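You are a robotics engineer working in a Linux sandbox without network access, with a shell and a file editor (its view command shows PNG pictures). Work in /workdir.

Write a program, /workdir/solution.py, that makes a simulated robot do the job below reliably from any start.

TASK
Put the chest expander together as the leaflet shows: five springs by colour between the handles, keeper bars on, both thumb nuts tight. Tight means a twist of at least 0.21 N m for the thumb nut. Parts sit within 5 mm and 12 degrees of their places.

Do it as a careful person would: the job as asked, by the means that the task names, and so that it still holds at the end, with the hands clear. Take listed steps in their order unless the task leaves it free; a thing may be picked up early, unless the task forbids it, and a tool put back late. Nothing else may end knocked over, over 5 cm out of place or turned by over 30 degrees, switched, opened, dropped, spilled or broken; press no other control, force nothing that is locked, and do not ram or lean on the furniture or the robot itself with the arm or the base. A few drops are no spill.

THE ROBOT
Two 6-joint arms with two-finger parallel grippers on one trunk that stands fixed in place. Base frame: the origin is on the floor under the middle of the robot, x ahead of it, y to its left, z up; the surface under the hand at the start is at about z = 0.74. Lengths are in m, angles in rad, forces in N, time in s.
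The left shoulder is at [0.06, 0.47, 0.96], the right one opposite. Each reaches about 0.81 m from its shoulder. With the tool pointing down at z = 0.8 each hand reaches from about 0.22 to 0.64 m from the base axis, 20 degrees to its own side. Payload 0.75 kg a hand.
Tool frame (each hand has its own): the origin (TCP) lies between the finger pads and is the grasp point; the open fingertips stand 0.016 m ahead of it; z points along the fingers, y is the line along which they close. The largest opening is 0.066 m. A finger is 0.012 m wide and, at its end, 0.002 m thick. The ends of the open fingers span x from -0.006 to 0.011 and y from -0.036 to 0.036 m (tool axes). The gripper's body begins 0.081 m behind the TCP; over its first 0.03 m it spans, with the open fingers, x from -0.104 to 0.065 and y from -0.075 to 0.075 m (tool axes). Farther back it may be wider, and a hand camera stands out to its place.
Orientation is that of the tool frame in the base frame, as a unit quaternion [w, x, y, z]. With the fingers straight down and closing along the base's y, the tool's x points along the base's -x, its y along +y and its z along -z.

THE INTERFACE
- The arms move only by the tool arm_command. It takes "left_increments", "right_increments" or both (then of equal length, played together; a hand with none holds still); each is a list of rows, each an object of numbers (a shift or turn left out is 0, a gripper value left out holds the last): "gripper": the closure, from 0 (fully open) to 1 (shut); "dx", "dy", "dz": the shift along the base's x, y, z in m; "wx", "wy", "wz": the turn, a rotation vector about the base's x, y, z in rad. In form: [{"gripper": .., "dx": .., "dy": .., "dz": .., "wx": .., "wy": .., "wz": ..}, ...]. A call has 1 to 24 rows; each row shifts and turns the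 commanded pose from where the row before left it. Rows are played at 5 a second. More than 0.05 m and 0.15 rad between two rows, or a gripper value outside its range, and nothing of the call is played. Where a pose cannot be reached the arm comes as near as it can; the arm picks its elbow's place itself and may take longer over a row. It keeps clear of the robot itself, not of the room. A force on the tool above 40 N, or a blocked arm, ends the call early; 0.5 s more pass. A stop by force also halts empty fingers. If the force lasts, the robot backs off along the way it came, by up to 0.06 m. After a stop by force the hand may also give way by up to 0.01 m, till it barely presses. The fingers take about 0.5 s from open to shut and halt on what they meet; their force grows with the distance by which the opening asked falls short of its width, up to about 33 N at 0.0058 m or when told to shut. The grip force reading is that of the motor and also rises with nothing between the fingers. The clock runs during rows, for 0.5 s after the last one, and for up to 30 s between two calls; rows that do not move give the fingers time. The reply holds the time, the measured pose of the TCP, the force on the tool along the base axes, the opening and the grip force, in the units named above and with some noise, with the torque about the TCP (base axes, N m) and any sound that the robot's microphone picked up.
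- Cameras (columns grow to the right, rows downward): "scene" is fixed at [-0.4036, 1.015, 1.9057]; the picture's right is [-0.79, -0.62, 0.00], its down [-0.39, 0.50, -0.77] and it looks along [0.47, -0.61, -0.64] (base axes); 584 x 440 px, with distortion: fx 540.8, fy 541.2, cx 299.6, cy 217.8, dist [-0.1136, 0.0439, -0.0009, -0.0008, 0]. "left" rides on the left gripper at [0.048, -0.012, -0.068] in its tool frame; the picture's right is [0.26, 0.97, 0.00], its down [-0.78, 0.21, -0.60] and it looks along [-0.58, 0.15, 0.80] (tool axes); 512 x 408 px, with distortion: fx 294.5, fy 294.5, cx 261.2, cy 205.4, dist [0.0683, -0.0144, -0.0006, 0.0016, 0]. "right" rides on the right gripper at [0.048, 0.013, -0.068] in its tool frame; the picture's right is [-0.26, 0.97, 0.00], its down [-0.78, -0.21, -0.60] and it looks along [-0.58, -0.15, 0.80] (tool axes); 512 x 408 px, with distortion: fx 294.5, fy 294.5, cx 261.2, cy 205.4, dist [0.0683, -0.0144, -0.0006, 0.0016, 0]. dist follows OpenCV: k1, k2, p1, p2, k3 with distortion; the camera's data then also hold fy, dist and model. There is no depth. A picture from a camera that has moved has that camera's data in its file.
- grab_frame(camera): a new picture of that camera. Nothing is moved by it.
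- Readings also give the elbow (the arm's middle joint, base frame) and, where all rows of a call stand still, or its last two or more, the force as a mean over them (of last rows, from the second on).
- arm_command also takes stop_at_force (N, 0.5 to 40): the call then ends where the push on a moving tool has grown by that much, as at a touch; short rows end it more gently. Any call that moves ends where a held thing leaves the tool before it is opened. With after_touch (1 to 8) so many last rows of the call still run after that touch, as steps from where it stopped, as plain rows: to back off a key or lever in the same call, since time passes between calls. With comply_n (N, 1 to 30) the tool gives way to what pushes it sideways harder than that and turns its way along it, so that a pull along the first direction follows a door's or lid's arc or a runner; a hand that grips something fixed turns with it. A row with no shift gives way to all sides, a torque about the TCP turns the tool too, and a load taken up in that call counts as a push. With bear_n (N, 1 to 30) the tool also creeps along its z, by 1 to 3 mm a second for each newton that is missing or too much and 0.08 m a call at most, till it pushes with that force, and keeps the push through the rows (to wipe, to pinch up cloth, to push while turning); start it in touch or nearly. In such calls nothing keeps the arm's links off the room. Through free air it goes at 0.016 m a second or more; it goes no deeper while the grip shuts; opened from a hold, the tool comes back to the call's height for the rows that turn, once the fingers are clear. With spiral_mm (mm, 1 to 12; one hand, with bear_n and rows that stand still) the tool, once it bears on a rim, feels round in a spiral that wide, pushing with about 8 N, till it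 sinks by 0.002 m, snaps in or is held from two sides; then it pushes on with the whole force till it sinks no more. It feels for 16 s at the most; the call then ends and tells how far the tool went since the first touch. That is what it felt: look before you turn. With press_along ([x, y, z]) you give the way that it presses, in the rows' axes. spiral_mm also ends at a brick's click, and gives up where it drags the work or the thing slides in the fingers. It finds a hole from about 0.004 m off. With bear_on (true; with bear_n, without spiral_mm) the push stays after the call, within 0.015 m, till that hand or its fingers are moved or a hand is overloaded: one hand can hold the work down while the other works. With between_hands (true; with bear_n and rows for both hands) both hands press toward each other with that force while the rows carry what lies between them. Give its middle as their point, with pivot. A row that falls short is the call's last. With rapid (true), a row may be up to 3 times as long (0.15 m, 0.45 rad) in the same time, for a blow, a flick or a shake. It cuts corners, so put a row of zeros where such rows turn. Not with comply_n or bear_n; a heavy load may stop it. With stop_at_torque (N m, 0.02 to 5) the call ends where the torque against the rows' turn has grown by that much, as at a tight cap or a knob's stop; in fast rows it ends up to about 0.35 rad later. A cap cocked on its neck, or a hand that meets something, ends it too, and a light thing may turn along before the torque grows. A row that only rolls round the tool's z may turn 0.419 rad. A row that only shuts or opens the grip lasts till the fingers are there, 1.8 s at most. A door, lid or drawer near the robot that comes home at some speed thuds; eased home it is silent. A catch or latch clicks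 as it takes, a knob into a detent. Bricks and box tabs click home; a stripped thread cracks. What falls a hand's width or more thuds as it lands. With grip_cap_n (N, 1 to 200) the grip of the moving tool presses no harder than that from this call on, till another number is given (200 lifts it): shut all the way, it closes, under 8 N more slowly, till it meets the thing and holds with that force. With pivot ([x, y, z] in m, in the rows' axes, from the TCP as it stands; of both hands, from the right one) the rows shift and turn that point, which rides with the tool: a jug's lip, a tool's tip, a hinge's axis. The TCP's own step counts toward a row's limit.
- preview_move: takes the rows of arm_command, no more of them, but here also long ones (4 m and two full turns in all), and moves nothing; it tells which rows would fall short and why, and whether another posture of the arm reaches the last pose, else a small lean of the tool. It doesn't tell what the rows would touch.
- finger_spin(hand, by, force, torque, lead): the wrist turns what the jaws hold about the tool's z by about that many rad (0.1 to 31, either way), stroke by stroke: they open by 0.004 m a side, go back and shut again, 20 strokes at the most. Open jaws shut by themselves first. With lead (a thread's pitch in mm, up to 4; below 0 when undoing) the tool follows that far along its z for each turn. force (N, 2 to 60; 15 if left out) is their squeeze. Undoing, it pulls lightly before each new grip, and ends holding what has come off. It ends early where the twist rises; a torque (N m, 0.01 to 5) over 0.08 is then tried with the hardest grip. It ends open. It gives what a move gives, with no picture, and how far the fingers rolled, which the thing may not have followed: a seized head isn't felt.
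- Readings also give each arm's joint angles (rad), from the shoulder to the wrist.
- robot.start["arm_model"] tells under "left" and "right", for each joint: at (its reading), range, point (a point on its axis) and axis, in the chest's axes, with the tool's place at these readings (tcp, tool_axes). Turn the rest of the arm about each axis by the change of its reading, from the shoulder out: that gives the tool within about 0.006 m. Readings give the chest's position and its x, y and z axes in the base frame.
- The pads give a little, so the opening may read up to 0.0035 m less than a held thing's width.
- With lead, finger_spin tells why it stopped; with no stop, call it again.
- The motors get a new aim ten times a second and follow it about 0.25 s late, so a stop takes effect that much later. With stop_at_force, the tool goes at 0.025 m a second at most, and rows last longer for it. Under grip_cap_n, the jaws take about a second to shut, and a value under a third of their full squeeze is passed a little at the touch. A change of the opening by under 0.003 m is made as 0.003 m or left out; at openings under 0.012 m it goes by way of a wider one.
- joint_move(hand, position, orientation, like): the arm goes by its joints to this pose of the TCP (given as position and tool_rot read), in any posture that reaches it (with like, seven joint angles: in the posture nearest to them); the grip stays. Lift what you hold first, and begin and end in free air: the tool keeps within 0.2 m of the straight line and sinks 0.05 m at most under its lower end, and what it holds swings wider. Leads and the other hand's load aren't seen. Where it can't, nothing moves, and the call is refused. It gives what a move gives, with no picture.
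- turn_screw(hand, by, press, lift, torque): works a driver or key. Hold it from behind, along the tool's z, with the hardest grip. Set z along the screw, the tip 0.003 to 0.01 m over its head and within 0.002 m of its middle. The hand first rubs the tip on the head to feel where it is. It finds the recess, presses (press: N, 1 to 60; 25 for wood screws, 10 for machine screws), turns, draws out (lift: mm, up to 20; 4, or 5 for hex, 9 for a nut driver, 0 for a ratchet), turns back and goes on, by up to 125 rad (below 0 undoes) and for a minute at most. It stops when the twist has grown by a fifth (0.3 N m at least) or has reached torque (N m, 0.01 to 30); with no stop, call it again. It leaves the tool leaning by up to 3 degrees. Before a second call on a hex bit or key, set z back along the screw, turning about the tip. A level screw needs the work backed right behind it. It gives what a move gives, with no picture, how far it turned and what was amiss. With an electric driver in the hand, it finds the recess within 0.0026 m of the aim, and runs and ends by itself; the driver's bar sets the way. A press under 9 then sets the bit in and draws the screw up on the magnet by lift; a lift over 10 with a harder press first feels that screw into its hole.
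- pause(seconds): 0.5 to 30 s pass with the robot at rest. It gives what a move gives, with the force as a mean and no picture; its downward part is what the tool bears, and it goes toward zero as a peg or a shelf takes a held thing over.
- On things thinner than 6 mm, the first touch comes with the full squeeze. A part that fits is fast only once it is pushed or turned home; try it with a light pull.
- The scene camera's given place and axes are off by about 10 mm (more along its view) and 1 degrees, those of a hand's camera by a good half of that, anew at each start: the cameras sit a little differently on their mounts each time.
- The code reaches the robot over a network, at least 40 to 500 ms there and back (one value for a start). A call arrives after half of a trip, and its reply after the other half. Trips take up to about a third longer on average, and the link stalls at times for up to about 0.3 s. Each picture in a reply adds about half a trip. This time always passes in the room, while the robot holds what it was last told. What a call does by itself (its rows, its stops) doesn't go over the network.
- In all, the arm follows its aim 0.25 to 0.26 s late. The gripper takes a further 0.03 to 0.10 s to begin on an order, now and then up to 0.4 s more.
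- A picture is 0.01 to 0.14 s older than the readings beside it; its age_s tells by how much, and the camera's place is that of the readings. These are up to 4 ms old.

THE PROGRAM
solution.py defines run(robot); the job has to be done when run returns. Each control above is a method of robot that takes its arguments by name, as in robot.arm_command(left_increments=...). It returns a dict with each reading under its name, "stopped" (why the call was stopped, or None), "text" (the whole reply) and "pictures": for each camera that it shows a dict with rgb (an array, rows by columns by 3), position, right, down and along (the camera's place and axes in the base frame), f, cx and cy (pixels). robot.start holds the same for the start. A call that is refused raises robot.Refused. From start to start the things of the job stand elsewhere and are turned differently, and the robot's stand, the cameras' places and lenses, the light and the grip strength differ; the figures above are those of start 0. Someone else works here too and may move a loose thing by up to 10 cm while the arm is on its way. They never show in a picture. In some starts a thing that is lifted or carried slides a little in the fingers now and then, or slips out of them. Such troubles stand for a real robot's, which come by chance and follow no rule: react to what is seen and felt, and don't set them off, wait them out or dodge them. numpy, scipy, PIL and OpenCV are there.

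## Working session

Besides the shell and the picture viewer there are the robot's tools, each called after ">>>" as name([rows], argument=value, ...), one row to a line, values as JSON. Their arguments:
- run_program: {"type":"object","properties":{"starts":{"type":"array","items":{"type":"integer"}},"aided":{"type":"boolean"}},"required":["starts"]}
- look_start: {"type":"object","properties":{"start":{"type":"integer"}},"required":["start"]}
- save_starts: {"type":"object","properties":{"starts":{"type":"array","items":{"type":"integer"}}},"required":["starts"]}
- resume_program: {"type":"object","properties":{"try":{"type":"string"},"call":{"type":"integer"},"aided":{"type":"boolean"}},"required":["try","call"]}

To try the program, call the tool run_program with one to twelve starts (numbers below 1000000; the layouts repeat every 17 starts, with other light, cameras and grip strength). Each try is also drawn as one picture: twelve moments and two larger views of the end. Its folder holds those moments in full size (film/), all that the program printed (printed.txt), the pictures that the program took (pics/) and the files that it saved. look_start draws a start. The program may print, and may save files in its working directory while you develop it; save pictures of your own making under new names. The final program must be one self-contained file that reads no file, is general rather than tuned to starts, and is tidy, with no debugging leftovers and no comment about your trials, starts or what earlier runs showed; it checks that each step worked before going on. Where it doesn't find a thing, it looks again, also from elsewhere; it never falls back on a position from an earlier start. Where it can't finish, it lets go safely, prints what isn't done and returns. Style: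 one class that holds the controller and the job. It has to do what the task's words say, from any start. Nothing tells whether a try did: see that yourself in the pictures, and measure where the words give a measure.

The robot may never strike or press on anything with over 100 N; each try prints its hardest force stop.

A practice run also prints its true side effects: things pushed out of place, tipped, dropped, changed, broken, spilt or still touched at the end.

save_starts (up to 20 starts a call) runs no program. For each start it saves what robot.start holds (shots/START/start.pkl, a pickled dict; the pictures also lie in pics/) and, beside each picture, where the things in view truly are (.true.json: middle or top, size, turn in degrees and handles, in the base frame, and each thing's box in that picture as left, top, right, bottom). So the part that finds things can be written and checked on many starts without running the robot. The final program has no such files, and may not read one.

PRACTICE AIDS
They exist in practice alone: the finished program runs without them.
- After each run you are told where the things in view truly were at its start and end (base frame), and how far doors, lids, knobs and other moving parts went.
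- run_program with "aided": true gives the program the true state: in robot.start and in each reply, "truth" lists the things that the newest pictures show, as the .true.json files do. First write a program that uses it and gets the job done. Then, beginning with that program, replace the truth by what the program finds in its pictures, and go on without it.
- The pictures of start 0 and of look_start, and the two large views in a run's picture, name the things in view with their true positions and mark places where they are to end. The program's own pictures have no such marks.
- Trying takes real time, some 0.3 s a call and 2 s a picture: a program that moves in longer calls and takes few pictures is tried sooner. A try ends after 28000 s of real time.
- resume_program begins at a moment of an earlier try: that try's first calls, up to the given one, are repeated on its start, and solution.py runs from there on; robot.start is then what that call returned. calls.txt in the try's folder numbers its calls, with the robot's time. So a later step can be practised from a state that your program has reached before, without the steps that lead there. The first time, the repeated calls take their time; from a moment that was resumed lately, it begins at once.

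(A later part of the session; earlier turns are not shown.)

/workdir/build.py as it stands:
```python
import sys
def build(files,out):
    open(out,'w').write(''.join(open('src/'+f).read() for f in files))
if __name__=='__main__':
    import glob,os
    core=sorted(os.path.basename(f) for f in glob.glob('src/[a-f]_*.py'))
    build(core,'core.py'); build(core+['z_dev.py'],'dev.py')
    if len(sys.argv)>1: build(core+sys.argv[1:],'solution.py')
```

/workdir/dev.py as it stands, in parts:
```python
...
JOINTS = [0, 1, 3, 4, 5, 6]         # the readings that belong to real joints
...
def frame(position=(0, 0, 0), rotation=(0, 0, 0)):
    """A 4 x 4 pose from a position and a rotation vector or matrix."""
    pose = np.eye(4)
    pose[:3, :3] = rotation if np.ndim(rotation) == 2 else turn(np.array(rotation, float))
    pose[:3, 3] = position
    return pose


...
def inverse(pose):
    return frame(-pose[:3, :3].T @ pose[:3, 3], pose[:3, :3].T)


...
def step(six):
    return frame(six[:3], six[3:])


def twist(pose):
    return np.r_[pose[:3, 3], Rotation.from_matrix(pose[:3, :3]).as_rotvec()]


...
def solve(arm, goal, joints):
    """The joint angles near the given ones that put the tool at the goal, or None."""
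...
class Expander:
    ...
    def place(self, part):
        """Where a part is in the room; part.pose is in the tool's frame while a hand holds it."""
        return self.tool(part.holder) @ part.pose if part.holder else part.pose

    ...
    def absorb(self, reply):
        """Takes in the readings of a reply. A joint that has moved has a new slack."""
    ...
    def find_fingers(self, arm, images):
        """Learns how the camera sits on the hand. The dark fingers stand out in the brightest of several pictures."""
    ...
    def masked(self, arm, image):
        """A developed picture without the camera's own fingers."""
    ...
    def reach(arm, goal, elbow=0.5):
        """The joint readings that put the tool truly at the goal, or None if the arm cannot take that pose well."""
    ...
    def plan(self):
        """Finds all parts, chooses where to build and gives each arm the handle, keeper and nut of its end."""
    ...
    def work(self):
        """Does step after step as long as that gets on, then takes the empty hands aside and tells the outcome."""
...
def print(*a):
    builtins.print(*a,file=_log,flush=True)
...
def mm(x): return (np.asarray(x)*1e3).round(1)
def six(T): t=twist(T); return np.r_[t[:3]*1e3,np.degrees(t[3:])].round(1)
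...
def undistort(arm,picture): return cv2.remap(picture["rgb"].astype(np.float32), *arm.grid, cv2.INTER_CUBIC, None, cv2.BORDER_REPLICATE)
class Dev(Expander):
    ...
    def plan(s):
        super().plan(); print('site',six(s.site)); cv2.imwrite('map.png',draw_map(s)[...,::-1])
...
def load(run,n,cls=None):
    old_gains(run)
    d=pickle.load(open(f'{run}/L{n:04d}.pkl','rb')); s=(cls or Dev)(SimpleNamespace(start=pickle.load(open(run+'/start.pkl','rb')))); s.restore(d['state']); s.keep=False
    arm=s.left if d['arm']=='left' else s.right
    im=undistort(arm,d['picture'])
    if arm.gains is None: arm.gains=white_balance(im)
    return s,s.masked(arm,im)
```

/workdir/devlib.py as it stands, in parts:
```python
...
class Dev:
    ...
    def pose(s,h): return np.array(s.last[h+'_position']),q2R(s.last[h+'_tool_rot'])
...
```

View /workdir/tmp/m.png

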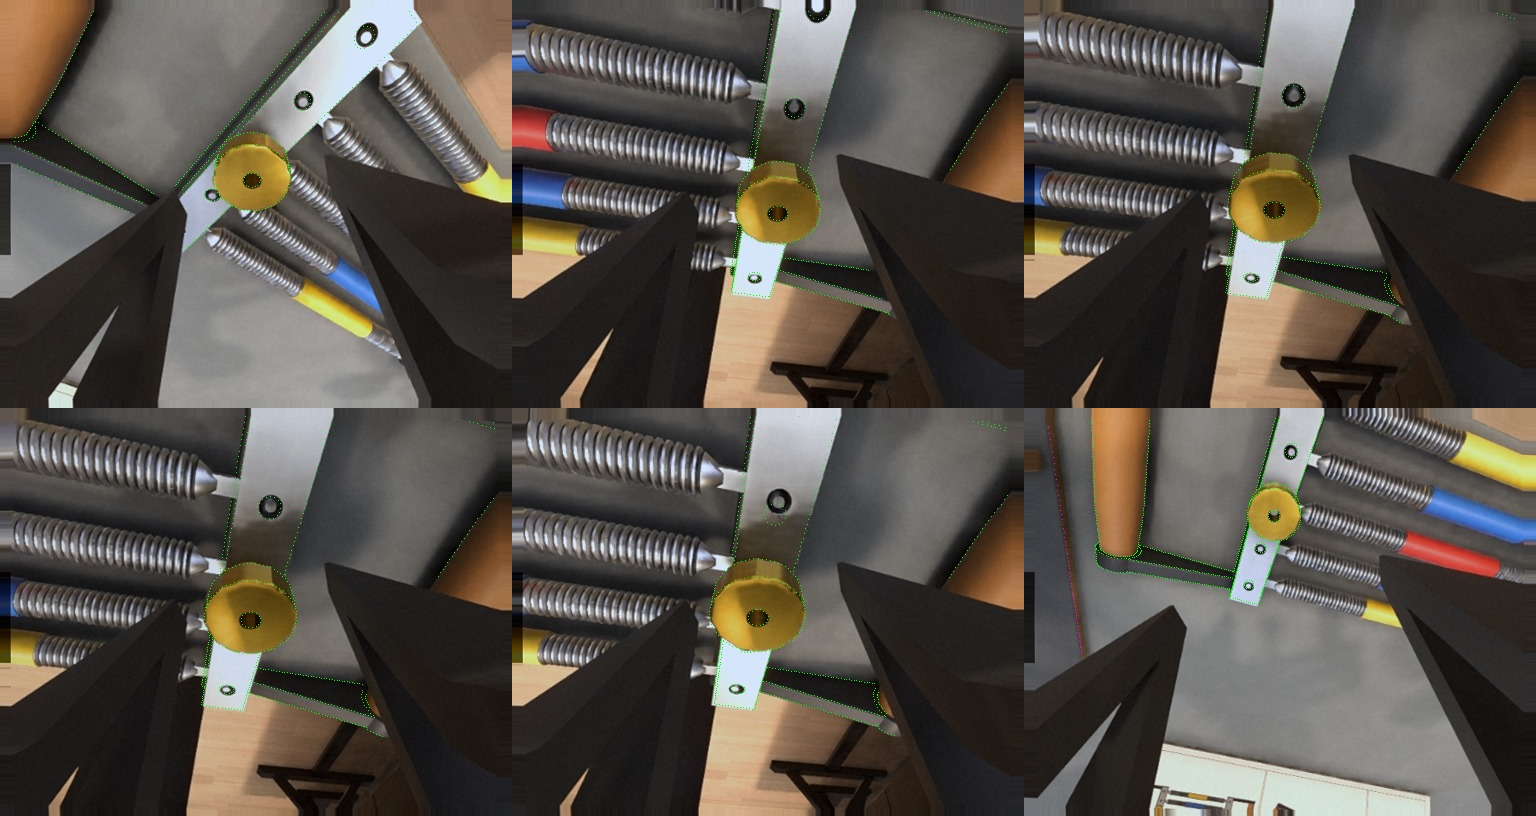

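```bash
cd /workdir; python3 build.py >/dev/null; cat > t80.py <<'EOF'
# offline replay of the survey of a final-build run from its stored pictures
import sys, json, glob, os, pickle
import numpy as np, cv2
from PIL import Image
from dev import *
import dev
run=sys.argv[1]; start=pickle.load(open(sys.argv[2],'rb')); seed=int(sys.argv[3]) if len(sys.argv)>3 else 0
files=sorted([f for f in glob.glob(run+'/pics/*.png') if not os.path.basename(f).startswith('000')],key=lambda f:int(os.path.basename(f).split('_')[0]))
os.makedirs('tmp/rp',exist_ok=True); files=[os.path.abspath(f) for f in files]; os.chdir('tmp/rp')
class R(Dev):
    keep=False
    def travel(s,arm,goal,pace=1): s.seedq=s.reach(arm,goal)
    def call(s,*a,**k): return s.reply
    def picture(s,arm):
        f=files.pop(0); assert arm.name in f,(f,arm.name)
        d=json.load(open(f[:-4]+'.json')); cam=step(twist(frame(d['position'],np.transpose([d[k] for k in('right','down','along')]))))
        q=solve(arm,cam@inverse(arm.mount0),s.seedq)
        r=dict(s.reply); full=np.zeros(7); full[JOINTS]=q; r[arm.name+'_joint angles']=full; s.absorb(r)
        s.calls=int(os.path.basename(f).split('_')[0])
        return undistort(arm,dict(rgb=np.array(Image.open(f).convert('RGB'))))
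    def study(s,v,wanted=()):
        ok=super().study(v,wanted); a=v.arm
        print('      off',np.degrees(a.offsets).round(1),'shift',mm(a.shift),'mount',six(inverse(a.mount0)@a.mount), [mm(h.pose[:3,3]) for h in s.handles+s.boards if h.pose is not None])
        return ok
s=R(SimpleNamespace(start=start)); s.random=np.random.default_rng(seed)
for a in s.arms: a.mount0=a.mount.copy()
s.start0=start
s.plan()
EOF
OMP_NUM_THREADS=1 python3 t80.py runs/043_start318 runs/044_start318/start.pkl 2>&1 | cut -c1-260
```

```text
16 fingers left 3 1.0
   L20 l ok *pa92/n/0
      off [-0.  -0.   0.   1.3 -1.8  0. ] shift [-0.  0. -1.] mount [-2.2  4.6  1.  -0.2  0.6 -0.1] [array([447.9, 269.8, 740. ])]
   L24 l ok *pa90/0/2 *ha86/n/0 *ha-- *ke97/n/0 *ke98/n/0 *th99/n/0 *th92/n/0
      off [-0.3 -0.1 -0.3  1.6 -0.3  0.7] shift [-0.   0.  -0.4] mount [-2.2  4.6  1.  -0.2  0.7 -0.1] [array([418.3, 236.5, 749.1]), array([437.4, 275.3, 740. ])]
   L28 l ok *pa100/0/1 *ha85/0/1 *ha-- *ke98/0/1 *ke99/0/1 *th98/0/1 *th99/0/1
      off [ 0.6  0.3 -0.1  1.6 -1.1 -0.5] shift [-0.3 -0.2  2.6] mount [-2.2  4.6  1.  -0.2  0.6 -0.1] [array([416.3, 227.2, 748.7]), array([437. , 264.9, 740. ])]
   L32 l ok *pa99/0/1 *ha93/0/1 *ha-- *ke99/0/1 *ke95/0/1 *th99/0/1 *th--
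      off [ 0.4  0.3 -0.1  1.6 -1.2 -0.3] shift [-0.2 -0.   2.2] mount [-2.1  4.6  1.  -0.2  0.6 -0.1] [array([417.5, 228.7, 748.4]), array([438.1, 266.3, 740. ])]
   L36 l ok *pa99/0/2 *ha89/0/1 *ha91/n/0 *ke89/0/1 *ke90/0/1 *th-- *th98/0/2
      off [ 0.2  0.1  0.2  1.5 -1.3  0.4] shift [0.5 0.5 2. ] mount [-2.1  4.6  1.  -0.2  0.6 -0.1] [array([419.6, 231.5, 748.5]), array([419.3,  25.4, 739.6]), array([439.7, 269.5, 740. ])]
   L40 l ok *pa94/0/0 *ha92/0/1 *ha88/0/1 *ke-- *ke-- *th-- *th--
      off [ 0.2  0.1  0.2  1.5 -1.3  0.4] shift [0.3 0.5 2.2] mount [-2.1  4.6  1.  -0.2  0.6 -0.1] [array([419.5, 231.9, 748.4]), array([419.3,  25.9, 739.8]), array([439.6, 269.9, 740. ])]
52 fingers right 3 0.99
   L56 r ok *da75/n/0
      off [ 0.  -0.   0.  -1.7 -1.1 -0. ] shift [-0.   0.  -0.6] mount [10.4 -0.5 -3.5 -0.2  0.3 -0.7] [array([419.5, 231.9, 748.4]), array([419.3,  25.9, 739.8]), array([439.6, 269.9, 740. ]), array([ 433. , -412.8,  740. ])]
   L59 r ok *da76/0/3 *re84/n/0 *bl79/n/0 *bl-- *ye87/n/0 *ye84/n/0
      off [-0.3  0.3 -0.6 -1.6 -0.4  2.7] shift [-0.5 -0.4 -0.9] mount [10.4 -0.5 -3.5 -0.2  0.3 -0.7] [array([419.5, 231.9, 748.4]), array([419.3,  25.9, 739.8]), array([439.6, 269.9, 740. ]), array([ 428.4, -418.4,  740. ])]
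   L63 r ok *da81/0/1 *re89/0/2 *bl86/0/1 *bl-- *ye82/0/0 *ye90/0/1
      off [-0.7  0.2 -0.2 -1.7 -0.7  2.6] shift [-0.5 -0.3  0.5] mount [10.4 -0.5 -3.5 -0.2  0.3 -0.7] [array([419.5, 231.9, 748.4]), array([419.3,  25.9, 739.8]), array([439.6, 269.9, 740. ]), array([ 428. , -421.4,  740. ])]
   L67 r ok *da84/0/1 *re94/0/1 *bl89/0/1 *bl-- *ye89/0/1 *ye88/0/1
      off [-0.9  0.7 -0.7 -1.7 -0.6  2.5] shift [-0.1 -0.2  0.3] mount [10.4 -0.5 -3.5 -0.3  0.3 -0.7] [array([419.5, 231.9, 748.4]), array([419.3,  25.9, 739.8]), array([439.6, 269.9, 740. ]), array([ 430.9, -422.4,  740. ])]
   L71 r ok *da84/0/2 *ha-- *ha-- *re73/0/2 *bl69/0/2 *bl80/n/0 *ye86/0/1 *ye84/0/1
      off [-0.8  0.6 -0.5 -1.6 -0.8  2.8] shift [-0.9 -0.8  0.9] mount [10.3 -0.5 -3.5 -0.2  0.4 -0.7] [array([419.5, 231.9, 748.4]), array([419.3,  25.9, 739.8]), array([439.6, 269.9, 740. ]), array([ 429.6, -421.9,  740. ])]
   L76 r ok *da90/0/1 *ha-- *ha-- *re-- *bl-- *bl81/0/2 *ye67/0/2 *ye--
      off [-0.8  0.4 -0.4 -1.6 -0.8  2.9] shift [-1.5 -0.7  0.5] mount [10.3 -0.5 -3.5 -0.2  0.4 -0.7] [array([419.5, 231.9, 748.4]), array([419.3,  25.9, 739.8]), array([439.6, 269.9, 740. ]), array([ 428.1, -421.8,  740. ])]
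   L80 r ok *da88/0/2 *ha95/0/2
      off [ 0.2  0.2 -0.5 -1.6 -0.5  2.8] shift [-4.3 -2.6 -1. ] mount [10.3 -0.4 -3.5 -0.2  0.4 -0.7] [array([421.5,  25. , 739.4]), array([421.7, 231. , 748.3]), array([441.8, 269. , 740. ]), array([ 424. , -416.6,  740. ])]
site [424. -80. 740.   0.   0. 124.]
```

```bash
cd /workdir; cat > t81.py <<'EOF'
# offline replay of a final-build run from its stored pictures (motions stubbed)
import sys, json, glob, os, pickle
import numpy as np, cv2
from PIL import Image
from dev import *
import dev
run=sys.argv[1]; start=pickle.load(open(sys.argv[2],'rb')); last=int(sys.argv[3])
files=sorted([f for f in glob.glob(run+'/pics/*.png') if not os.path.basename(f).startswith('000')],key=lambda f:int(os.path.basename(f).split('_')[0]))
os.makedirs('tmp/rp',exist_ok=True); files=[os.path.abspath(f) for f in files]; os.chdir('tmp/rp')
class R(Dev):
    keep=False
    def setq(s,arm,q):
        r=dict(s.reply); full=np.zeros(7); full[JOINTS]=q; r[arm.name+'_joint angles']=full; s.absorb(r)
    def drive(s,arm,target,*a,**k): s.setq(arm,target)
    def call(s,*a,**k): return s.reply
    def grip(s,arm,width,**k):
        arm.shut=width==0; r=dict(s.reply); r[arm.name+'_grip_width']=width if width else s.w; s.absorb(r)
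    def approach(s,arm,part,hold): s.w=hold.width; super().approach(arm,part,hold)
    def picture(s,arm):
        f=files.pop(0)
        if arm.name not in f or int(os.path.basename(f).split('_')[0])>last: raise KeyboardInterrupt((f,arm.name))
        d=json.load(open(f[:-4]+'.json')); cam=step(twist(frame(d['position'],np.transpose([d[k] for k in('right','down','along')]))))
        q=solve(arm,cam@inverse(arm.mount0),arm.joints)
        print('      dq',np.degrees(q-arm.joints).round(1),'q',q.round(2))
        s.setq(arm,q)
        s.calls=int(os.path.basename(f).split('_')[0])
        return undistort(arm,dict(rgb=np.array(Image.open(f).convert('RGB'))))
    def study(s,v,wanted=()):
        ok=super().study(v,wanted); a=v.arm
        print('      off',np.degrees(a.offsets).round(1),'shift',mm(a.shift), [mm(s.place(h)[:3,3]) for h in s.handles if h.pose is not None])
        return ok
    def mark(s,n): pass
s=R(SimpleNamespace(start=start))
for a in s.arms: a.mount0=a.mount.copy()
s.start0=start
try: s.work()
except KeyboardInterrupt as e: print('END',e)
EOF
OMP_NUM_THREADS=1 python3 t81.py runs/043_start318 runs/044_start318/start.pkl 260 2>&1 | cut -c1-220 | tail -n +42
```

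```text
      off [-0.8  0.6 -0.5 -1.6 -0.8  2.8] shift [-0.8 -0.7  0.8] [array([419.1, 231.2, 748.4]), array([418.5,  25.3, 739.8])]
      dq [-0.2  0.2 -0.1  0.  -0.4  0.1] q [1.11 0.08 1.47 0.03 1.6  0.85]
   L76 r ok *da90/0/1 *ha-- *ha-- *re-- *bl-- *bl81/0/2 *ye67/0/2 *ye--
      off [-0.8  0.4 -0.3 -1.6 -0.8  2.9] shift [-1.4 -0.6  0.5] [array([419.1, 231.2, 748.4]), array([418.5,  25.3, 739.8])]
      dq [-0.1  6.8 -9.5  0.1  3.  -0. ] q [0.87 0.28 1.19 0.03 1.69 0.8 ]
   L80 r ok *da88/0/2 *ha95/0/2
      off [ 0.2  0.2 -0.4 -1.6 -0.5  2.9] shift [-4.3 -2.6 -0.9] [array([421.6,  25. , 739.3]), array([421.8, 230.9, 748.3])]
site [424. -80. 740.   0.   0. 124.]
Next: the first handle
      dq [ -2.1 -13.5  25.2  -0.6 -13.7  -7.8] q [ 0.87  0.67  1.31 -0.04  1.15  0.9 ]
   L84 l ok ha90/0/1 *ha93/0/2
      off [ 0.   0.1  0.1  1.5 -1.2  0.3] shift [ 1.7 -0.8  1.6] [array([421.5,  25.2, 740. ]), array([421.8, 231.1, 748.2])]
      dq [ 0.3 -7.7  3.6 -0.7  1.7  0.3] q [ 0.91  0.85  0.98 -0.04  1.29  1.05]
   L89 l ok ha82/0/1 *ha90/0/1
      off [ 0.   0.1  0.2  1.5 -1.3  0.4] shift [ 1.7 -0.9  1.8] [array([421.4,  25.3, 740.2]), array([421.7, 231.2, 748.2])]
89 gripped handle 23.2 [ 0.  0. -0. -0.  0.  0.]
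      dq [ -5.4   5.6  -6.6  -0.7  -1.1 -31. ] q [ 0.91  0.93  1.03 -0.04  1.16  1.05]
   L92 l ok *ha86/3/4
      off [ 0.   0.1  0.2  1.5 -1.3  0.4] shift [ 1.7 -1.   1.7] [array([420. ,  25.1, 741.7]), array([421.7, 231.2, 748.2])]
92 held handle 23.2 [-3.4 -1.7 17.1 -0.7  2.2  0. ]
92 laid handle [-0.   0.   2.5  0.   0.   0. ] [-0.9, 0.2, 0.0]
      dq [ -6.6   3.9   2.4   1.8  -8.2 -45.5] q [ 0.92  0.82  1.17 -0.03  1.13  0.84]
   L108 l FAIL *ha--
      off [ 0.   0.1  0.1  1.5 -1.3  0.4] shift [ 1.7 -1.   1.7] [array([356.9,  19.5, 740. ]), array([421.7, 231.2, 748.2])]
108 lies handle [-0.  0.  0.  0.  0.  0.]
STEP t 0 wall 18
      dq [ -9.6  11.2   4.1  -0.9 -18.9   6.3] q [ 0.92  0.74  1.22 -0.04  1.14  0.84]
   L119 l FAIL ha77/0/1 *ha--
      off [ 0.   0.1  0.2  1.5 -1.4  0.4] shift [ 1.7 -0.9  1.8] [array([356.8,  19.4, 740. ]), array([421.7, 231.2, 748.2])]
      dq [  3.3 -13.4   0.3   0.6  14.3 -16.7] q [ 0.97  0.5   1.23 -0.03  1.39  0.55]
   L126 l ok *ha82/n/0
      off [ 0.   0.1  0.2  1.5 -1.4  0.4] shift [ 1.7 -0.9  1.8] [array([405. ,  38.1, 741.4]), array([421.7, 231.2, 748.2])]
      dq [ -22.5  -23.5   51.8   -0.1  -30.4 -139.7] q [ 0.57  0.38  1.79 -0.03  0.95 -1.03]
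   L129 l ok ha92/0/2 *ha85/n/0 ke100/0/1 ke100/0/1
      off [ 0.   0.1  0.2  1.4 -1.2  0.5] shift [ 1.8 -0.9  1.5] [array([404.6,  39.2, 740.2]), array([421.4, 231.2, 748.2])]
Next: the first handle
      dq [ -19.4  -16.8   42.9   -0.7  -28.2 -106.3] q [ 0.57  0.51  1.82 -0.04  0.8  -1.03]
   L133 l ok ha95/0/1 *ha82/0/1 ke100/0/1
      off [ 0.   0.   0.2  1.4 -1.2  0.5] shift [ 2.  -1.   1.4] [array([404.7,  39.4, 740.2]), array([421.3, 231.3, 748.1])]
      dq [ 9.8 -0.2 -3.3 -0.1  1.6 10.1] q [ 1.08  0.88  1.05 -0.03  1.19  1.  ]
   L148 l FAIL *ha--
      off [ 0.   0.   0.2  1.4 -1.2  0.5] shift [ 2.  -1.   1.4] [array([404.7,  39.4, 740.2]), array([421.3, 231.3, 748.1])]
Trouble: it is not where it was
STEP t 0 wall 24
      dq [  7.1  13.5  -1.6  -4.2 -15.7  24.7] q [ 1.1   0.81  1.07 -0.1   1.21  1.05]
   L159 l ok *ha91/0/2
      off [ 0.   0.1  0.2  1.4 -1.2  0.5] shift [ 1.9 -1.   1.6] [array([404.7,  39.4, 740.4]), array([421.4, 231.2, 748.1])]
Next: the first handle
END ('/workdir/runs/043_start318/pics/166_right.png', 'left')
```

```bash
cd /workdir; grep -c "has been moved" runs/043_start*/printed.txt; OMP_NUM_THREADS=1 python3 t81.py runs/043_start318 runs/044_start318/start.pkl 81 2>&1 | cut -c1-220 | grep -v " off "; ls runs/043_start318/pics/*.png | xargs -n1 basename | sort -n | head -90 | tr '\n' ' '
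```

```text
runs/043_start313/printed.txt:0
runs/043_start314/printed.txt:0
runs/043_start315/printed.txt:0
runs/043_start316/printed.txt:0
runs/043_start317/printed.txt:0
runs/043_start318/printed.txt:14
runs/043_start319/printed.txt:0
runs/043_start320/printed.txt:0
runs/043_start321/printed.txt:1
runs/043_start322/printed.txt:1
runs/043_start323/printed.txt:1
runs/043_start324/printed.txt:0
STEP t 0 wall 0
      dq [-0.   0.3  0.3  0.2 -0.5 -0.2] q [ 0.38 -0.11  1.75  0.    1.51  0.38]
      dq [-0.  -0.9 -0.2 -0.3  0.4 -0.1] q [ 0.38 -0.14  1.74 -0.01  1.53  1.18]
      dq [-0.   0.7  0.1  0.5  0.1  0. ] q [ 0.52 -0.04  1.66  0.01  1.53 -0.28]
16 fingers left 3 1.0
      dq [ 0.1 -0.5 -0.1 -0.2 -0.  -0.3] q [ 0.42 -0.22  1.73 -0.    1.62  0.41]
   L20 l ok *pa92/n/0
      dq [ 1.6 -2.1  6.1 -0.6 -5.5  1.7] q [ 0.66  0.03  1.71 -0.03  1.41  0.66]
   L24 l ok *pa88/0/2 *ha86/n/0 *ha-- *ke97/n/0 *ke98/n/0 *th99/n/0 *th93/n/0
      dq [ 0.5 -6.   8.6 -0.8 -6.3 -1.2] q [ 0.58 -0.07  2.06 -0.04  1.1   1.03]
   L28 l ok *pa100/0/1 *ha85/0/1 *ha-- *ke98/0/1 *ke99/0/1 *th98/0/1 *th100/0/1
      dq [ -0.9  -5.    8.8  -0.1  -7.  -10. ] q [ 0.49  0.07  1.9  -0.03  1.13 -0.15]
   L32 l ok *pa100/0/1 *ha93/0/1 *ha-- *ke99/0/1 *ke95/0/1 *th98/0/1 *th--
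      dq [  2.8 -10.5  16.4  -0.6  -8.9  -4.7] q [ 1.05  0.2   1.5  -0.04  1.4   0.93]
   L36 l ok *pa99/0/1 *ha89/0/1 *ha91/n/0 *ke89/0/1 *ke90/0/1 *th-- *th98/0/2
      dq [ 5.2 -3.4  6.  -1.  -5.5 22.7] q [ 1.29  0.52  0.8  -0.04  1.78  0.99]
   L40 l ok *pa94/0/0 *ha91/0/1 *ha88/0/1 *ke-- *ke-- *th-- *th--
      dq [ 0.3  0.2  0.3 -0.1 -0.4  0.2] q [ 0.39 -0.12  1.75 -0.    1.51  0.38]
      dq [-0.2 -0.6 -0.3  0.3  0.2 -0.6] q [ 0.38 -0.13  1.73  0.01  1.52  1.17]
      dq [-0.2  0.8 -0.4 -0.2  0.5  0.7] q [ 0.51 -0.03  1.65 -0.    1.54 -0.27]
52 fingers right 3 0.99
      dq [ 0.5 -0.7  0.4 -0.  -0.3 -0.1] q [ 0.43 -0.22  1.74  0.    1.61  0.42]
   L56 r ok *da75/n/0
      dq [-0.1  0.3  0.3 -0.2  0.1  0.2] q [ 0.23 -0.18  1.9   0.03  1.45  0.23]
   L59 r ok *da76/0/3 *re84/n/0 *bl78/n/0 *bl-- *ye86/n/0 *ye84/n/0
      dq [-0.2  0.3 -0.2  0.4  0.  -0.2] q [ 0.11 -0.17  2.14  0.04  1.18  0.56]
   L63 r ok *da81/0/1 *re90/0/2 *bl85/0/1 *bl-- *ye82/0/0 *ye90/0/1
      dq [ 0.3  0.2 -0.3 -0.1  0.1  0.7] q [ 0.09  0.01  1.94  0.03  1.21 -0.46]
   L67 r ok *da84/0/1 *re94/0/1 *bl89/0/1 *bl-- *ye88/0/1 *ye88/0/1
      dq [ 0.3  0.5 -0.4  0.  -0.4  0.7] q [ 0.76 -0.07  1.84  0.03  1.38  0.71]
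   L71 r ok *da84/0/2 *ha-- *ha-- *re73/0/2 *bl69/0/2 *bl80/n/0 *ye86/0/1 *ye84/0/1
      dq [-0.2  0.2 -0.1  0.  -0.4  0.1] q [1.11 0.08 1.47 0.03 1.6  0.85]
   L76 r ok *da90/0/1 *ha-- *ha-- *re-- *bl-- *bl81/0/2 *ye67/0/2 *ye--
      dq [-0.1  6.8 -9.5  0.1  3.  -0. ] q [0.87 0.28 1.19 0.03 1.69 0.8 ]
   L80 r ok *da88/0/2 *ha95/0/2
site [424. -80. 740.   0.   0. 124.]
Next: the first handle
END ('/workdir/runs/043_start318/pics/084_left.png', 'left')
000_left.png 000_right.png 000_scene.png 008_left.png 012_left.png 016_left.png 020_left.png 024_left.png 028_left.png 032_left.png 036_left.png 040_left.png 044_right.png 047_right.png 052_right.png 056_right.png 059_right.png 063_right.png 067_right.png 071_right.png 076_right.png 080_right.png 084_left.png 089_left.png 092_left.png 108_left.png 119_left.png 126_left.png 129_left.png 133_left.png 148_left.png 159_left.png 166_right.png 174_right.png 177_right.png 188_right.png 191_left.png 199_right.png 202_left.png 205_left.png 218_left.png 229_left.png 234_right.png 238_right.png 241_right.png 245_right.png 261_right.png 269_right.png 272_left.png 276_left.png 290_left.png 299_left.png 304_right.png 309_left.png 313_right.png 319_right.png 322_right.png 330_right.png 332_left.png 349_right.png 353_right.png 356_right.png 374_right.png 384_right.png 387_left.png 390_right.png 393_right.png 405_right.png 410_right.png 412_left.png 415_right.png 417_left.png 425_right.png 427_left.png 445_right.png 447_left.png 454_right.png 459_left.png 462_left.png 465_left.png 476_left.png 492_left.png 497_right.png 502_left.png 509_right.png 512_right.png 522_right.png 524_left.png 533_right.png 537_right.png 
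```

```bash
cd /workdir; cat > t82.py <<'EOF'
import sys, json, glob, os, pickle
import numpy as np, cv2
from PIL import Image
from dev import *
run='/workdir/runs/043_start318'; start=pickle.load(open('runs/044_start318/start.pkl','rb'))
os.chdir('tmp/rp')
def setpic(s,arm,n,seed):
    f=f'{run}/pics/{n:03d}_left.png'
    d=json.load(open(f[:-4]+'.json')); cam=step(twist(frame(d['position'],np.transpose([d[k] for k in('right','down','along')]))))
    q=solve(arm,cam@inverse(arm.mount0),np.array(seed)); q=q.round(3)
    r=dict(s.reply); full=np.zeros(7); full[JOINTS]=q; r[arm.name+'_joint angles']=full; s.absorb(r); s.calls=n
    return undistort(arm,dict(rgb=np.array(Image.open(f).convert('RGB'))))
for seed in range(14):
    s=Dev(SimpleNamespace(start=start)); s.keep=False; s.random=np.random.default_rng(seed); a=s.left; a.mount0=a.mount.copy()
    ims=[setpic(s,a,n,q) for n,q in((8,[.38,-.11,1.75,0,1.5,.38]),(12,[.38,-.11,1.75,0,1.5,1.18]),(16,[.5,-.11,1.75,0,1.5,-.28]))]
    s.find_fingers(a,ims); print('   mount',six(inverse(a.mount0)@a.mount))
    v=s.masked(a,setpic(s,a,20,[.42,-.2,1.7,0,1.6,.4])); s.study(v,[s.boards[0]])
    print('   ',six(s.boards[0].pose) if s.boards[0].pose is not None else None,np.degrees(a.offsets).round(1))
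EOF
OMP_NUM_THREADS=1 python3 t82.py 2>&1 | paste - - - - | cut -c1-220
```

```text
16 fingers left 3 1.0	   mount [-2.2  4.6  1.  -0.2  0.6 -0.1]	   L20 l ok *pa93/n/0	    [445.8 270.4 740.    0.    0.   -0.3] [-0.  -0.1 -0.   1.3 -1.6  0. ]
16 fingers left 3 1.0	   mount [-2.2  4.6  1.  -0.2  0.6 -0.1]	   L20 l ok *pa92/n/0	    [448.2 270.  740.    0.    0.   -0.2] [-0.  -0.   0.   1.3 -1.8  0. ]
16 fingers left 3 1.0	   mount [-2.2  4.6  1.  -0.2  0.6 -0.1]	   L20 l ok *pa93/n/0	    [445.8 270.4 740.    0.    0.   -0.3] [-0.  -0.1 -0.   1.3 -1.6  0. ]
16 fingers left 3 1.0	   mount [-2.2  4.6  1.  -0.2  0.6 -0.1]	   L20 l ok *pa89/n/0	    [425.6 276.3 740.   -0.   -0.   -0.6] [-0.  -1.  -1.2  1.9  2.5  0.1]
16 fingers left 3 1.0	   mount [-2.2  4.6  1.  -0.2  0.6 -0.1]	   L20 l ok *pa93/n/0	    [445.7 270.4 740.    0.    0.   -0.3] [-0.  -0.1 -0.   1.3 -1.6  0. ]
16 fingers left 3 1.0	   mount [-2.2  4.6  1.  -0.2  0.6 -0.1]	   L20 l ok *pa92/n/0	    [447.9 270.1 740.    0.    0.   -0.2] [-0.  -0.   0.   1.3 -1.8  0. ]
16 fingers left 3 1.0	   mount [-2.2  4.6  1.  -0.2  0.6 -0.1]	   L20 l ok *pa93/n/0	    [445.8 270.3 740.    0.    0.   -0.3] [-0.  -0.1 -0.   1.3 -1.6  0. ]
16 fingers left 3 1.0	   mount [-2.2  4.6  1.  -0.2  0.6 -0.1]	   L20 l ok *pa93/n/0	    [445.9 270.4 740.    0.    0.   -0.3] [-0.  -0.1 -0.   1.3 -1.6  0. ]
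16 fingers left 3 1.0	   mount [-2.2  4.6  1.  -0.2  0.6 -0.1]	   L20 l ok *pa92/n/0	    [447.9 270.  740.    0.    0.   -0.2] [-0.  -0.   0.   1.3 -1.8  0. ]
16 fingers left 3 1.0	   mount [-2.2  4.6  1.  -0.2  0.6 -0.1]	   L20 l ok *pa92/n/0	    [447.9 270.  740.    0.    0.   -0.2] [-0.  -0.   0.   1.3 -1.8  0. ]
16 fingers left 3 1.0	   mount [-2.2  4.6  1.  -0.2  0.6 -0.1]	   L20 l ok *pa92/n/0	    [447.9 270.  740.    0.    0.   -0.2] [-0.  -0.   0.   1.3 -1.8  0. ]
16 fingers left 3 1.0	   mount [-2.2  4.6  1.  -0.2  0.6 -0.1]	   L20 l ok *pa93/n/0	    [445.8 270.4 740.    0.    0.   -0.3] [-0.  -0.1 -0.   1.3 -1.6  0. ]
16 fingers left 3 1.0	   mount [-2.2  4.6  1.  -0.2  0.6 -0.1]	   L20 l ok *pa92/n/0	    [447.9 270.1 740.    0.    0.   -0.2] [-0.  -0.   0.   1.3 -1.8  0. ]
16 fingers left 3 1.0	   mount [-2.2  4.6  1.  -0.2  0.6 -0.1]	   L20 l ok *pa93/n/0	    [445.9 270.3 740.    0.    0.   -0.3] [-0.  -0.1 -0.   1.3 -1.6  0. ]
```

```bash
cd /workdir; sed -i 's/^s.start0=start$/s.start0=start; s.random=np.random.default_rng(int(sys.argv[4]) if len(sys.argv)>4 else 0)/' t81.py; sed -i 's/        s.setq(arm,q)$/        s.setq(arm,q.round(3))/' t81.py; OMP_NUM_THREADS=1 python3 t81.py runs/043_start318 runs/044_start318/start.pkl 260 3 2>&1 | cut -c1-220 | head -120
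```

```text
STEP t 0 wall 0
      dq [-0.   0.3  0.3  0.2 -0.5 -0.2] q [ 0.38 -0.11  1.75  0.    1.51  0.38]
      dq [-0.  -0.9 -0.2 -0.3  0.4 -0.1] q [ 0.38 -0.14  1.74 -0.01  1.53  1.18]
      dq [-0.   0.7  0.1  0.5  0.1  0. ] q [ 0.52 -0.04  1.66  0.01  1.53 -0.28]
16 fingers left 3 1.0
      dq [ 0.1 -0.5 -0.1 -0.2 -0.  -0.3] q [ 0.42 -0.22  1.73 -0.    1.62  0.41]
   L20 l ok *pa93/n/0
      off [-0.  -0.1 -0.   1.3 -1.6  0. ] shift [-0.   0.  -0.9] []
      dq [ 1.4 -1.7  5.5 -0.6 -5.1  1.6] q [ 0.66  0.03  1.71 -0.03  1.41  0.66]
   L24 l ok *pa89/0/2 *ha86/n/0 *ha-- *ke97/n/0 *ke98/n/0 *th99/n/0 *th90/n/0
      off [-0.3 -0.  -0.4  1.5 -0.3  0.8] shift [ 0.   0.  -0.4] [array([418.1, 236.9, 749.1])]
      dq [ 0.6 -5.7  8.2 -0.8 -6.  -0.7] q [ 0.58 -0.07  2.06 -0.04  1.1   1.03]
   L28 l ok *pa99/0/2 *ha85/0/1 *ha-- *ke98/0/1 *ke99/0/1 *th98/0/1 *th94/0/1
      off [ 0.2  0.2  0.   1.5 -1.1 -0.4] shift [-0.2 -0.1  2.7] [array([417.4, 230.3, 748.7])]
      dq [-0.8 -4.9  8.6 -0.1 -6.8 -9.3] q [ 0.49  0.07  1.9  -0.03  1.13 -0.15]
   L32 l ok *pa99/0/1 *ha93/0/1 *ha-- *ke99/0/1 *ke95/0/1 *th99/0/1 *th--
      off [ 0.1  0.3 -0.1  1.6 -1.1 -0.4] shift [-0.1 -0.   2.1] [array([419. , 230.8, 748.4])]
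      dq [  2.6 -10.1  15.7  -0.6  -8.6  -4.5] q [ 1.05  0.2   1.5  -0.04  1.4   0.93]
   L36 l ok *pa98/0/2 *ha89/0/1 *ha91/n/0 *ke89/0/1 *ke90/0/1 *th-- *th98/0/2
      off [-0.1  0.1  0.1  1.5 -1.2  0.4] shift [0.4 0.5 2. ] [array([421.1, 233.6, 748.5]), array([422.2,  27.4, 739.5])]
      dq [ 5.  -2.6  4.6 -1.  -4.9 23.1] q [ 1.29  0.52  0.8  -0.04  1.78  0.99]
   L40 l ok *pa95/0/0 *ha91/0/1 *ha88/0/1 *ke-- *ke-- *th-- *th--
      off [-0.2  0.1  0.2  1.5 -1.3  0.4] shift [0.2 0.6 2.3] [array([420.8, 234. , 748.4]), array([421.9,  28.1, 739.6])]
      dq [ 0.3  0.2  0.3 -0.1 -0.4  0.2] q [ 0.39 -0.12  1.75 -0.    1.51  0.38]
      dq [-0.2 -0.6 -0.3  0.3  0.2 -0.6] q [ 0.38 -0.13  1.73  0.01  1.52  1.17]
      dq [-0.2  0.8 -0.4 -0.2  0.5  0.7] q [ 0.51 -0.03  1.65 -0.    1.54 -0.27]
52 fingers right 3 0.99
      dq [ 0.5 -0.7  0.4 -0.  -0.3 -0.1] q [ 0.43 -0.22  1.74  0.    1.61  0.42]
   L56 r ok *da75/n/0
      off [ 0.  -0.   0.  -1.7 -1.1 -0. ] shift [-0.   0.  -0.6] [array([420.8, 234. , 748.4]), array([421.9,  28.1, 739.6])]
      dq [-0.1  0.3  0.3 -0.2  0.1  0.1] q [ 0.23 -0.18  1.9   0.03  1.45  0.23]
   L59 r ok *da76/0/3 *re84/n/0 *bl79/n/0 *bl-- *ye86/n/0 *ye84/n/0
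      off [-0.2  0.3 -0.5 -1.6 -0.4  2.7] shift [-0.4 -0.3 -0.9] [array([420.8, 234. , 748.4]), array([421.9,  28.1, 739.6])]
      dq [-0.3  0.3 -0.2  0.5  0.  -0.3] q [ 0.11 -0.17  2.14  0.04  1.18  0.56]
   L63 r ok *da80/0/1 *re89/0/2 *bl85/0/1 *bl-- *ye82/0/0 *ye90/0/1
      off [-0.6  0.2 -0.3 -1.7 -0.6  2.5] shift [-0.5 -0.3  0.3] [array([420.8, 234. , 748.4]), array([421.9,  28.1, 739.6])]
      dq [ 0.3  0.2 -0.3 -0.   0.1  0.5] q [ 0.09  0.01  1.94  0.03  1.21 -0.46]
   L67 r ok *da84/0/2 *re94/0/1 *bl89/0/1 *bl-- *ye89/0/1 *ye88/0/1
      off [-0.9  0.6 -0.8 -1.6 -0.5  2.4] shift [-0.1 -0.2 -0.2] [array([420.8, 234. , 748.4]), array([421.9,  28.1, 739.6])]
      dq [ 0.2  0.5 -0.3  0.  -0.4  0.5] q [ 0.76 -0.07  1.84  0.03  1.38  0.71]
   L71 r ok *da84/0/2 *ha-- *ha-- *re73/0/2 *bl69/0/2 *bl81/n/0 *ye86/0/1 *ye84/0/1
      off [-0.7  0.6 -0.5 -1.6 -0.7  2.8] shift [-0.9 -0.7  0.5] [array([420.8, 234. , 748.4]), array([421.9,  28.1, 739.6])]
      dq [-0.2  0.1  0.   0.  -0.4 -0. ] q [1.11 0.08 1.47 0.03 1.6  0.85]
   L76 r ok *da91/0/1 *ha-- *ha-- *re-- *bl63/0/2 *bl79/0/2 *ye67/0/1 *ye--
      off [-0.8  0.3 -0.3 -1.6 -0.8  2.9] shift [-1.4 -0.6  0.4] [array([420.8, 234. , 748.4]), array([421.9,  28.1, 739.6])]
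      dq [-0.   6.2 -8.7  0.1  2.7  0. ] q [0.87 0.28 1.19 0.03 1.69 0.8 ]
   L80 r ok *da88/0/2 *ha95/0/2
      off [ 0.3  0.1 -0.4 -1.6 -0.5  2.9] shift [-4.1 -2.6 -0.9] [array([421.6,  25.3, 739.3]), array([421.7, 231.2, 748.3])]
site [424. -80. 740.   0.   0. 124.]
Next: the first handle
      dq [ -2.1 -13.5  25.2  -0.6 -13.7  -7.8] q [ 0.87  0.67  1.31 -0.04  1.15  0.9 ]
   L84 l ok ha90/0/1 *ha93/0/2
      off [ 0.   0.1  0.1  1.5 -1.3  0.3] shift [ 1.6 -0.6  1.9] [array([421.5,  25.5, 739.9]), array([421.7, 231.4, 748.2])]
      dq [ 0.3 -7.7  3.6 -0.8  1.7  0.3] q [ 0.91  0.85  0.98 -0.04  1.29  1.05]
   L89 l ok ha82/0/1 *ha90/0/1
      off [ 0.   0.2  0.2  1.5 -1.4  0.4] shift [ 1.6 -0.7  2.1] [array([421.4,  25.6, 740.1]), array([421.6, 231.4, 748.2])]
89 gripped handle 23.2 [ 0.  0. -0.  0. -0.  0.]
      dq [ -5.4   5.5  -6.4  -0.8  -1.2 -31. ] q [ 0.91  0.93  1.03 -0.04  1.16  1.05]
   L92 l ok *ha85/3/4
      off [ 0.   0.2  0.2  1.5 -1.4  0.4] shift [ 1.6 -0.8  2.1] [array([420. ,  25.2, 741.8]), array([421.6, 231.5, 748.2])]
92 held handle 23.2 [-3.4 -1.7 17.1 -0.7  2.2  0. ]
92 laid handle [-0.   0.   2.5  0.   0.   0. ] [-0.9, 0.2, 0.0]
      dq [ -6.6   3.8   2.5   1.8  -8.2 -45.5] q [ 0.92  0.82  1.17 -0.03  1.13  0.84]
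   L108 l FAIL *ha--
      off [ 0.   0.2  0.2  1.5 -1.4  0.4] shift [ 1.6 -0.8  2.1] [array([356.9,  19.5, 740. ]), array([421.6, 231.5, 748.2])]
108 lies handle [-0.  0.  0.  0.  0.  0.]
STEP t 0 wall 21
      dq [ -9.6  11.1   4.3  -0.9 -18.9   6.3] q [ 0.92  0.74  1.22 -0.04  1.14  0.84]
   L119 l FAIL ha77/0/1 *ha--
      off [ 0.   0.2  0.2  1.5 -1.4  0.4] shift [ 1.6 -0.7  2.1] [array([356.7,  19.4, 740. ]), array([421.6, 231.5, 748.2])]
      dq [  3.3 -13.4   0.3   0.6  14.3 -16.7] q [ 0.97  0.5   1.23 -0.03  1.39  0.55]
   L126 l ok *ha82/n/0
      off [ 0.   0.1  0.2  1.5 -1.4  0.4] shift [ 1.6 -0.7  2.2] [array([404.5,  38.3, 741.3]), array([421.6, 231.5, 748.2])]
      dq [ -22.5  -23.4   51.7   -0.1  -30.3 -139.7] q [ 0.57  0.38  1.79 -0.03  0.95 -1.03]
   L129 l ok ha92/0/2 *ha85/n/0 ke100/0/2 ke100/0/1
      off [-0.   0.1  0.1  1.4 -1.3  0.5] shift [ 1.6 -0.7  1.8] [array([404.6,  39.4, 740.2]), array([421.3, 231.4, 748.2])]
Next: the first handle
      dq [ -19.4  -16.8   42.9   -0.6  -28.3 -106.3] q [ 0.57  0.51  1.82 -0.04  0.8  -1.03]
   L133 l ok ha95/0/1 *ha82/0/1 ke100/0/1
      off [-0.   0.   0.2  1.4 -1.2  0.6] shift [ 1.8 -0.7  1.8] [array([404.6,  39.7, 740.2]), array([421.1, 231.5, 748.2])]
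      dq [ 9.8 -0.2 -3.3 -0.1  1.6 10.1] q [ 1.08  0.88  1.05 -0.03  1.19  1.  ]
   L148 l FAIL *ha--
      off [-0.   0.   0.2  1.4 -1.2  0.6] shift [ 1.8 -0.7  1.8] [array([404.6,  39.7, 740.2]), array([421.1, 231.5, 748.2])]
Trouble: it is not where it was
STEP t 0 wall 27
      dq [  7.   13.5  -1.6  -4.2 -15.7  24.7] q [ 1.1   0.81  1.07 -0.1   1.21  1.05]
   L159 l ok *ha91/0/2
      off [ 0.   0.2  0.2  1.4 -1.2  0.5] shift [ 1.7 -0.8  2. ] [array([404.6,  39.6, 740.4]), array([421.2, 231.4, 748.2])]
Next: the first handle
END ('/workdir/runs/043_start318/pics/166_right.png', 'left')
```

```bash
cd /workdir; for k in $(seq 4 40); do o=$(OMP_NUM_THREADS=1 python3 t81.py runs/043_start318 runs/044_start318/start.pkl 21 $k 2>&1 | grep -A1 "L20" | tr '\n' ' ' | cut -c1-100); echo $k $o; done
```

```text
4 L20 l ok *pa88/n/0 off [-0. -1. -1.2 1.8 2.1 0.1] shift [0. 0. 1.9] []
5 L20 l ok *pa93/n/0 off [-0. -0.1 -0. 1.3 -1.6 0. ] shift [-0. 0. -0.9] []
6 L20 l ok *pa92/n/0 off [-0. -0. 0. 1.3 -1.8 0. ] shift [-0. 0. -1.1] []
7 L20 l ok *pa92/n/0 off [-0. -0. 0. 1.3 -1.8 0. ] shift [-0. 0. -1.1] []
8 L20 l ok *pa93/n/0 off [-0. -0.1 -0. 1.3 -1.6 0. ] shift [-0. 0. -0.9] []
9 L20 l ok *pa93/n/0 off [-0. -0.1 -0. 1.3 -1.6 0. ] shift [-0. 0. -0.9] []
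10 L20 l ok *pa92/n/0 off [-0. -0. 0. 1.3 -1.8 0. ] shift [-0. 0. -1.1] []
11 L20 l ok *pa93/n/0 off [-0. -0.1 -0. 1.3 -1.6 0. ] shift [-0. 0. -0.9] []
12 L20 l ok *pa92/n/0 off [-0. -0. 0. 1.3 -1.8 0. ] shift [-0. 0. -1.1] []
13 L20 l ok *pa93/n/0 off [-0. -0.1 -0. 1.3 -1.6 0. ] shift [-0. 0. -0.9] []
14 L20 l ok *pa93/n/0 off [-0. -0.1 -0. 1.3 -1.6 0. ] shift [-0. 0. -0.9] []
15 L20 l ok *pa93/n/0 off [-0. -0.1 -0. 1.3 -1.6 0. ] shift [-0. 0. -0.9] []
16 L20 l ok *pa92/n/0 off [-0. -0. 0. 1.3 -1.8 0. ] shift [-0. 0. -1.1] []
17 L20 l ok *pa92/n/0 off [-0. -0. 0. 1.3 -1.8 0. ] shift [-0. 0. -1.1] []
18 L20 l ok *pa92/n/0 off [-0. -0. 0. 1.3 -1.8 0. ] shift [-0. 0. -1.1] []
19 L20 l ok *pa93/n/0 off [-0. -0.1 -0. 1.3 -1.6 0. ] shift [-0. 0. -0.9] []
20 L20 l ok *pa92/n/0 off [-0. -0. 0. 1.3 -1.8 0. ] shift [-0. 0. -1.1] []
21 L20 l ok *pa93/n/0 off [-0. -0.1 -0. 1.3 -1.6 0. ] shift [-0. 0. -0.9] []
22 L20 l ok *pa92/n/0 off [-0. -0. 0. 1.3 -1.8 0. ] shift [-0. 0. -1.1] []
23 L20 l ok *pa92/n/0 off [-0. -0. 0. 1.3 -1.8 0. ] shift [-0. 0. -1.1] []
24 L20 l ok *pa93/n/0 off [-0. -0.1 -0. 1.3 -1.6 0. ] shift [-0. 0. -0.9] []
25 L20 l ok *pa93/n/0 off [-0. -0.1 -0. 1.3 -1.6 0. ] shift [-0. 0. -0.9] []
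26 L20 l ok *pa93/n/0 off [-0. -0.1 -0. 1.3 -1.6 0. ] shift [-0. 0. -0.9] []
27 L20 l ok *pa92/n/0 off [-0. -0. 0. 1.3 -1.8 0. ] shift [-0. 0. -1.1] []
28 L20 l ok *pa93/n/0 off [-0. -0.1 -0. 1.3 -1.6 0. ] shift [-0. 0. -0.9] []
29 L20 l ok *pa93/n/0 off [-0. -0.1 -0. 1.3 -1.6 0. ] shift [-0. 0. -0.9] []
30 L20 l ok *pa89/n/0 off [-0. -1. -1.2 1.9 2.4 0.1] shift [0. 0. 2.1] []
31 L20 l ok *pa92/n/0 off [-0. -0. 0. 1.3 -1.8 0. ] shift [-0. 0. -1.1] []
32 L20 l ok *pa92/n/0 off [-0. -0. 0. 1.3 -1.8 0. ] shift [-0. 0. -1.1] []
33 L20 l ok *pa92/n/0 off [-0. -0. 0. 1.3 -1.8 0. ] shift [-0. 0. -1.1] []
34 L20 l ok *pa92/n/0 off [-0. -0. 0. 1.3 -1.8 0. ] shift [-0. 0. -1.1] []
35 L20 l ok *pa93/n/0 off [-0. -0.1 -0. 1.3 -1.6 0. ] shift [-0. 0. -0.9] []
36 L20 l ok *pa92/n/0 off [-0. -0. 0. 1.3 -1.8 0. ] shift [-0. 0. -1.1] []
37 L20 l ok *pa93/n/0 off [-0. -0.1 -0. 1.3 -1.6 0. ] shift [-0. 0. -0.9] []
38 L20 l ok *pa92/n/0 off [-0. -0. 0. 1.3 -1.8 0. ] shift [-0. 0. -1.1] []
39 L20 l ok *pa92/n/0 off [-0. -0. 0. 1.3 -1.8 0. ] shift [-0. 0. -1.1] []
40 L20 l ok *pa89/n/0 off [-0. -1. -1.2 1.9 2.4 0.1] shift [0. 0. 2.1] []
```

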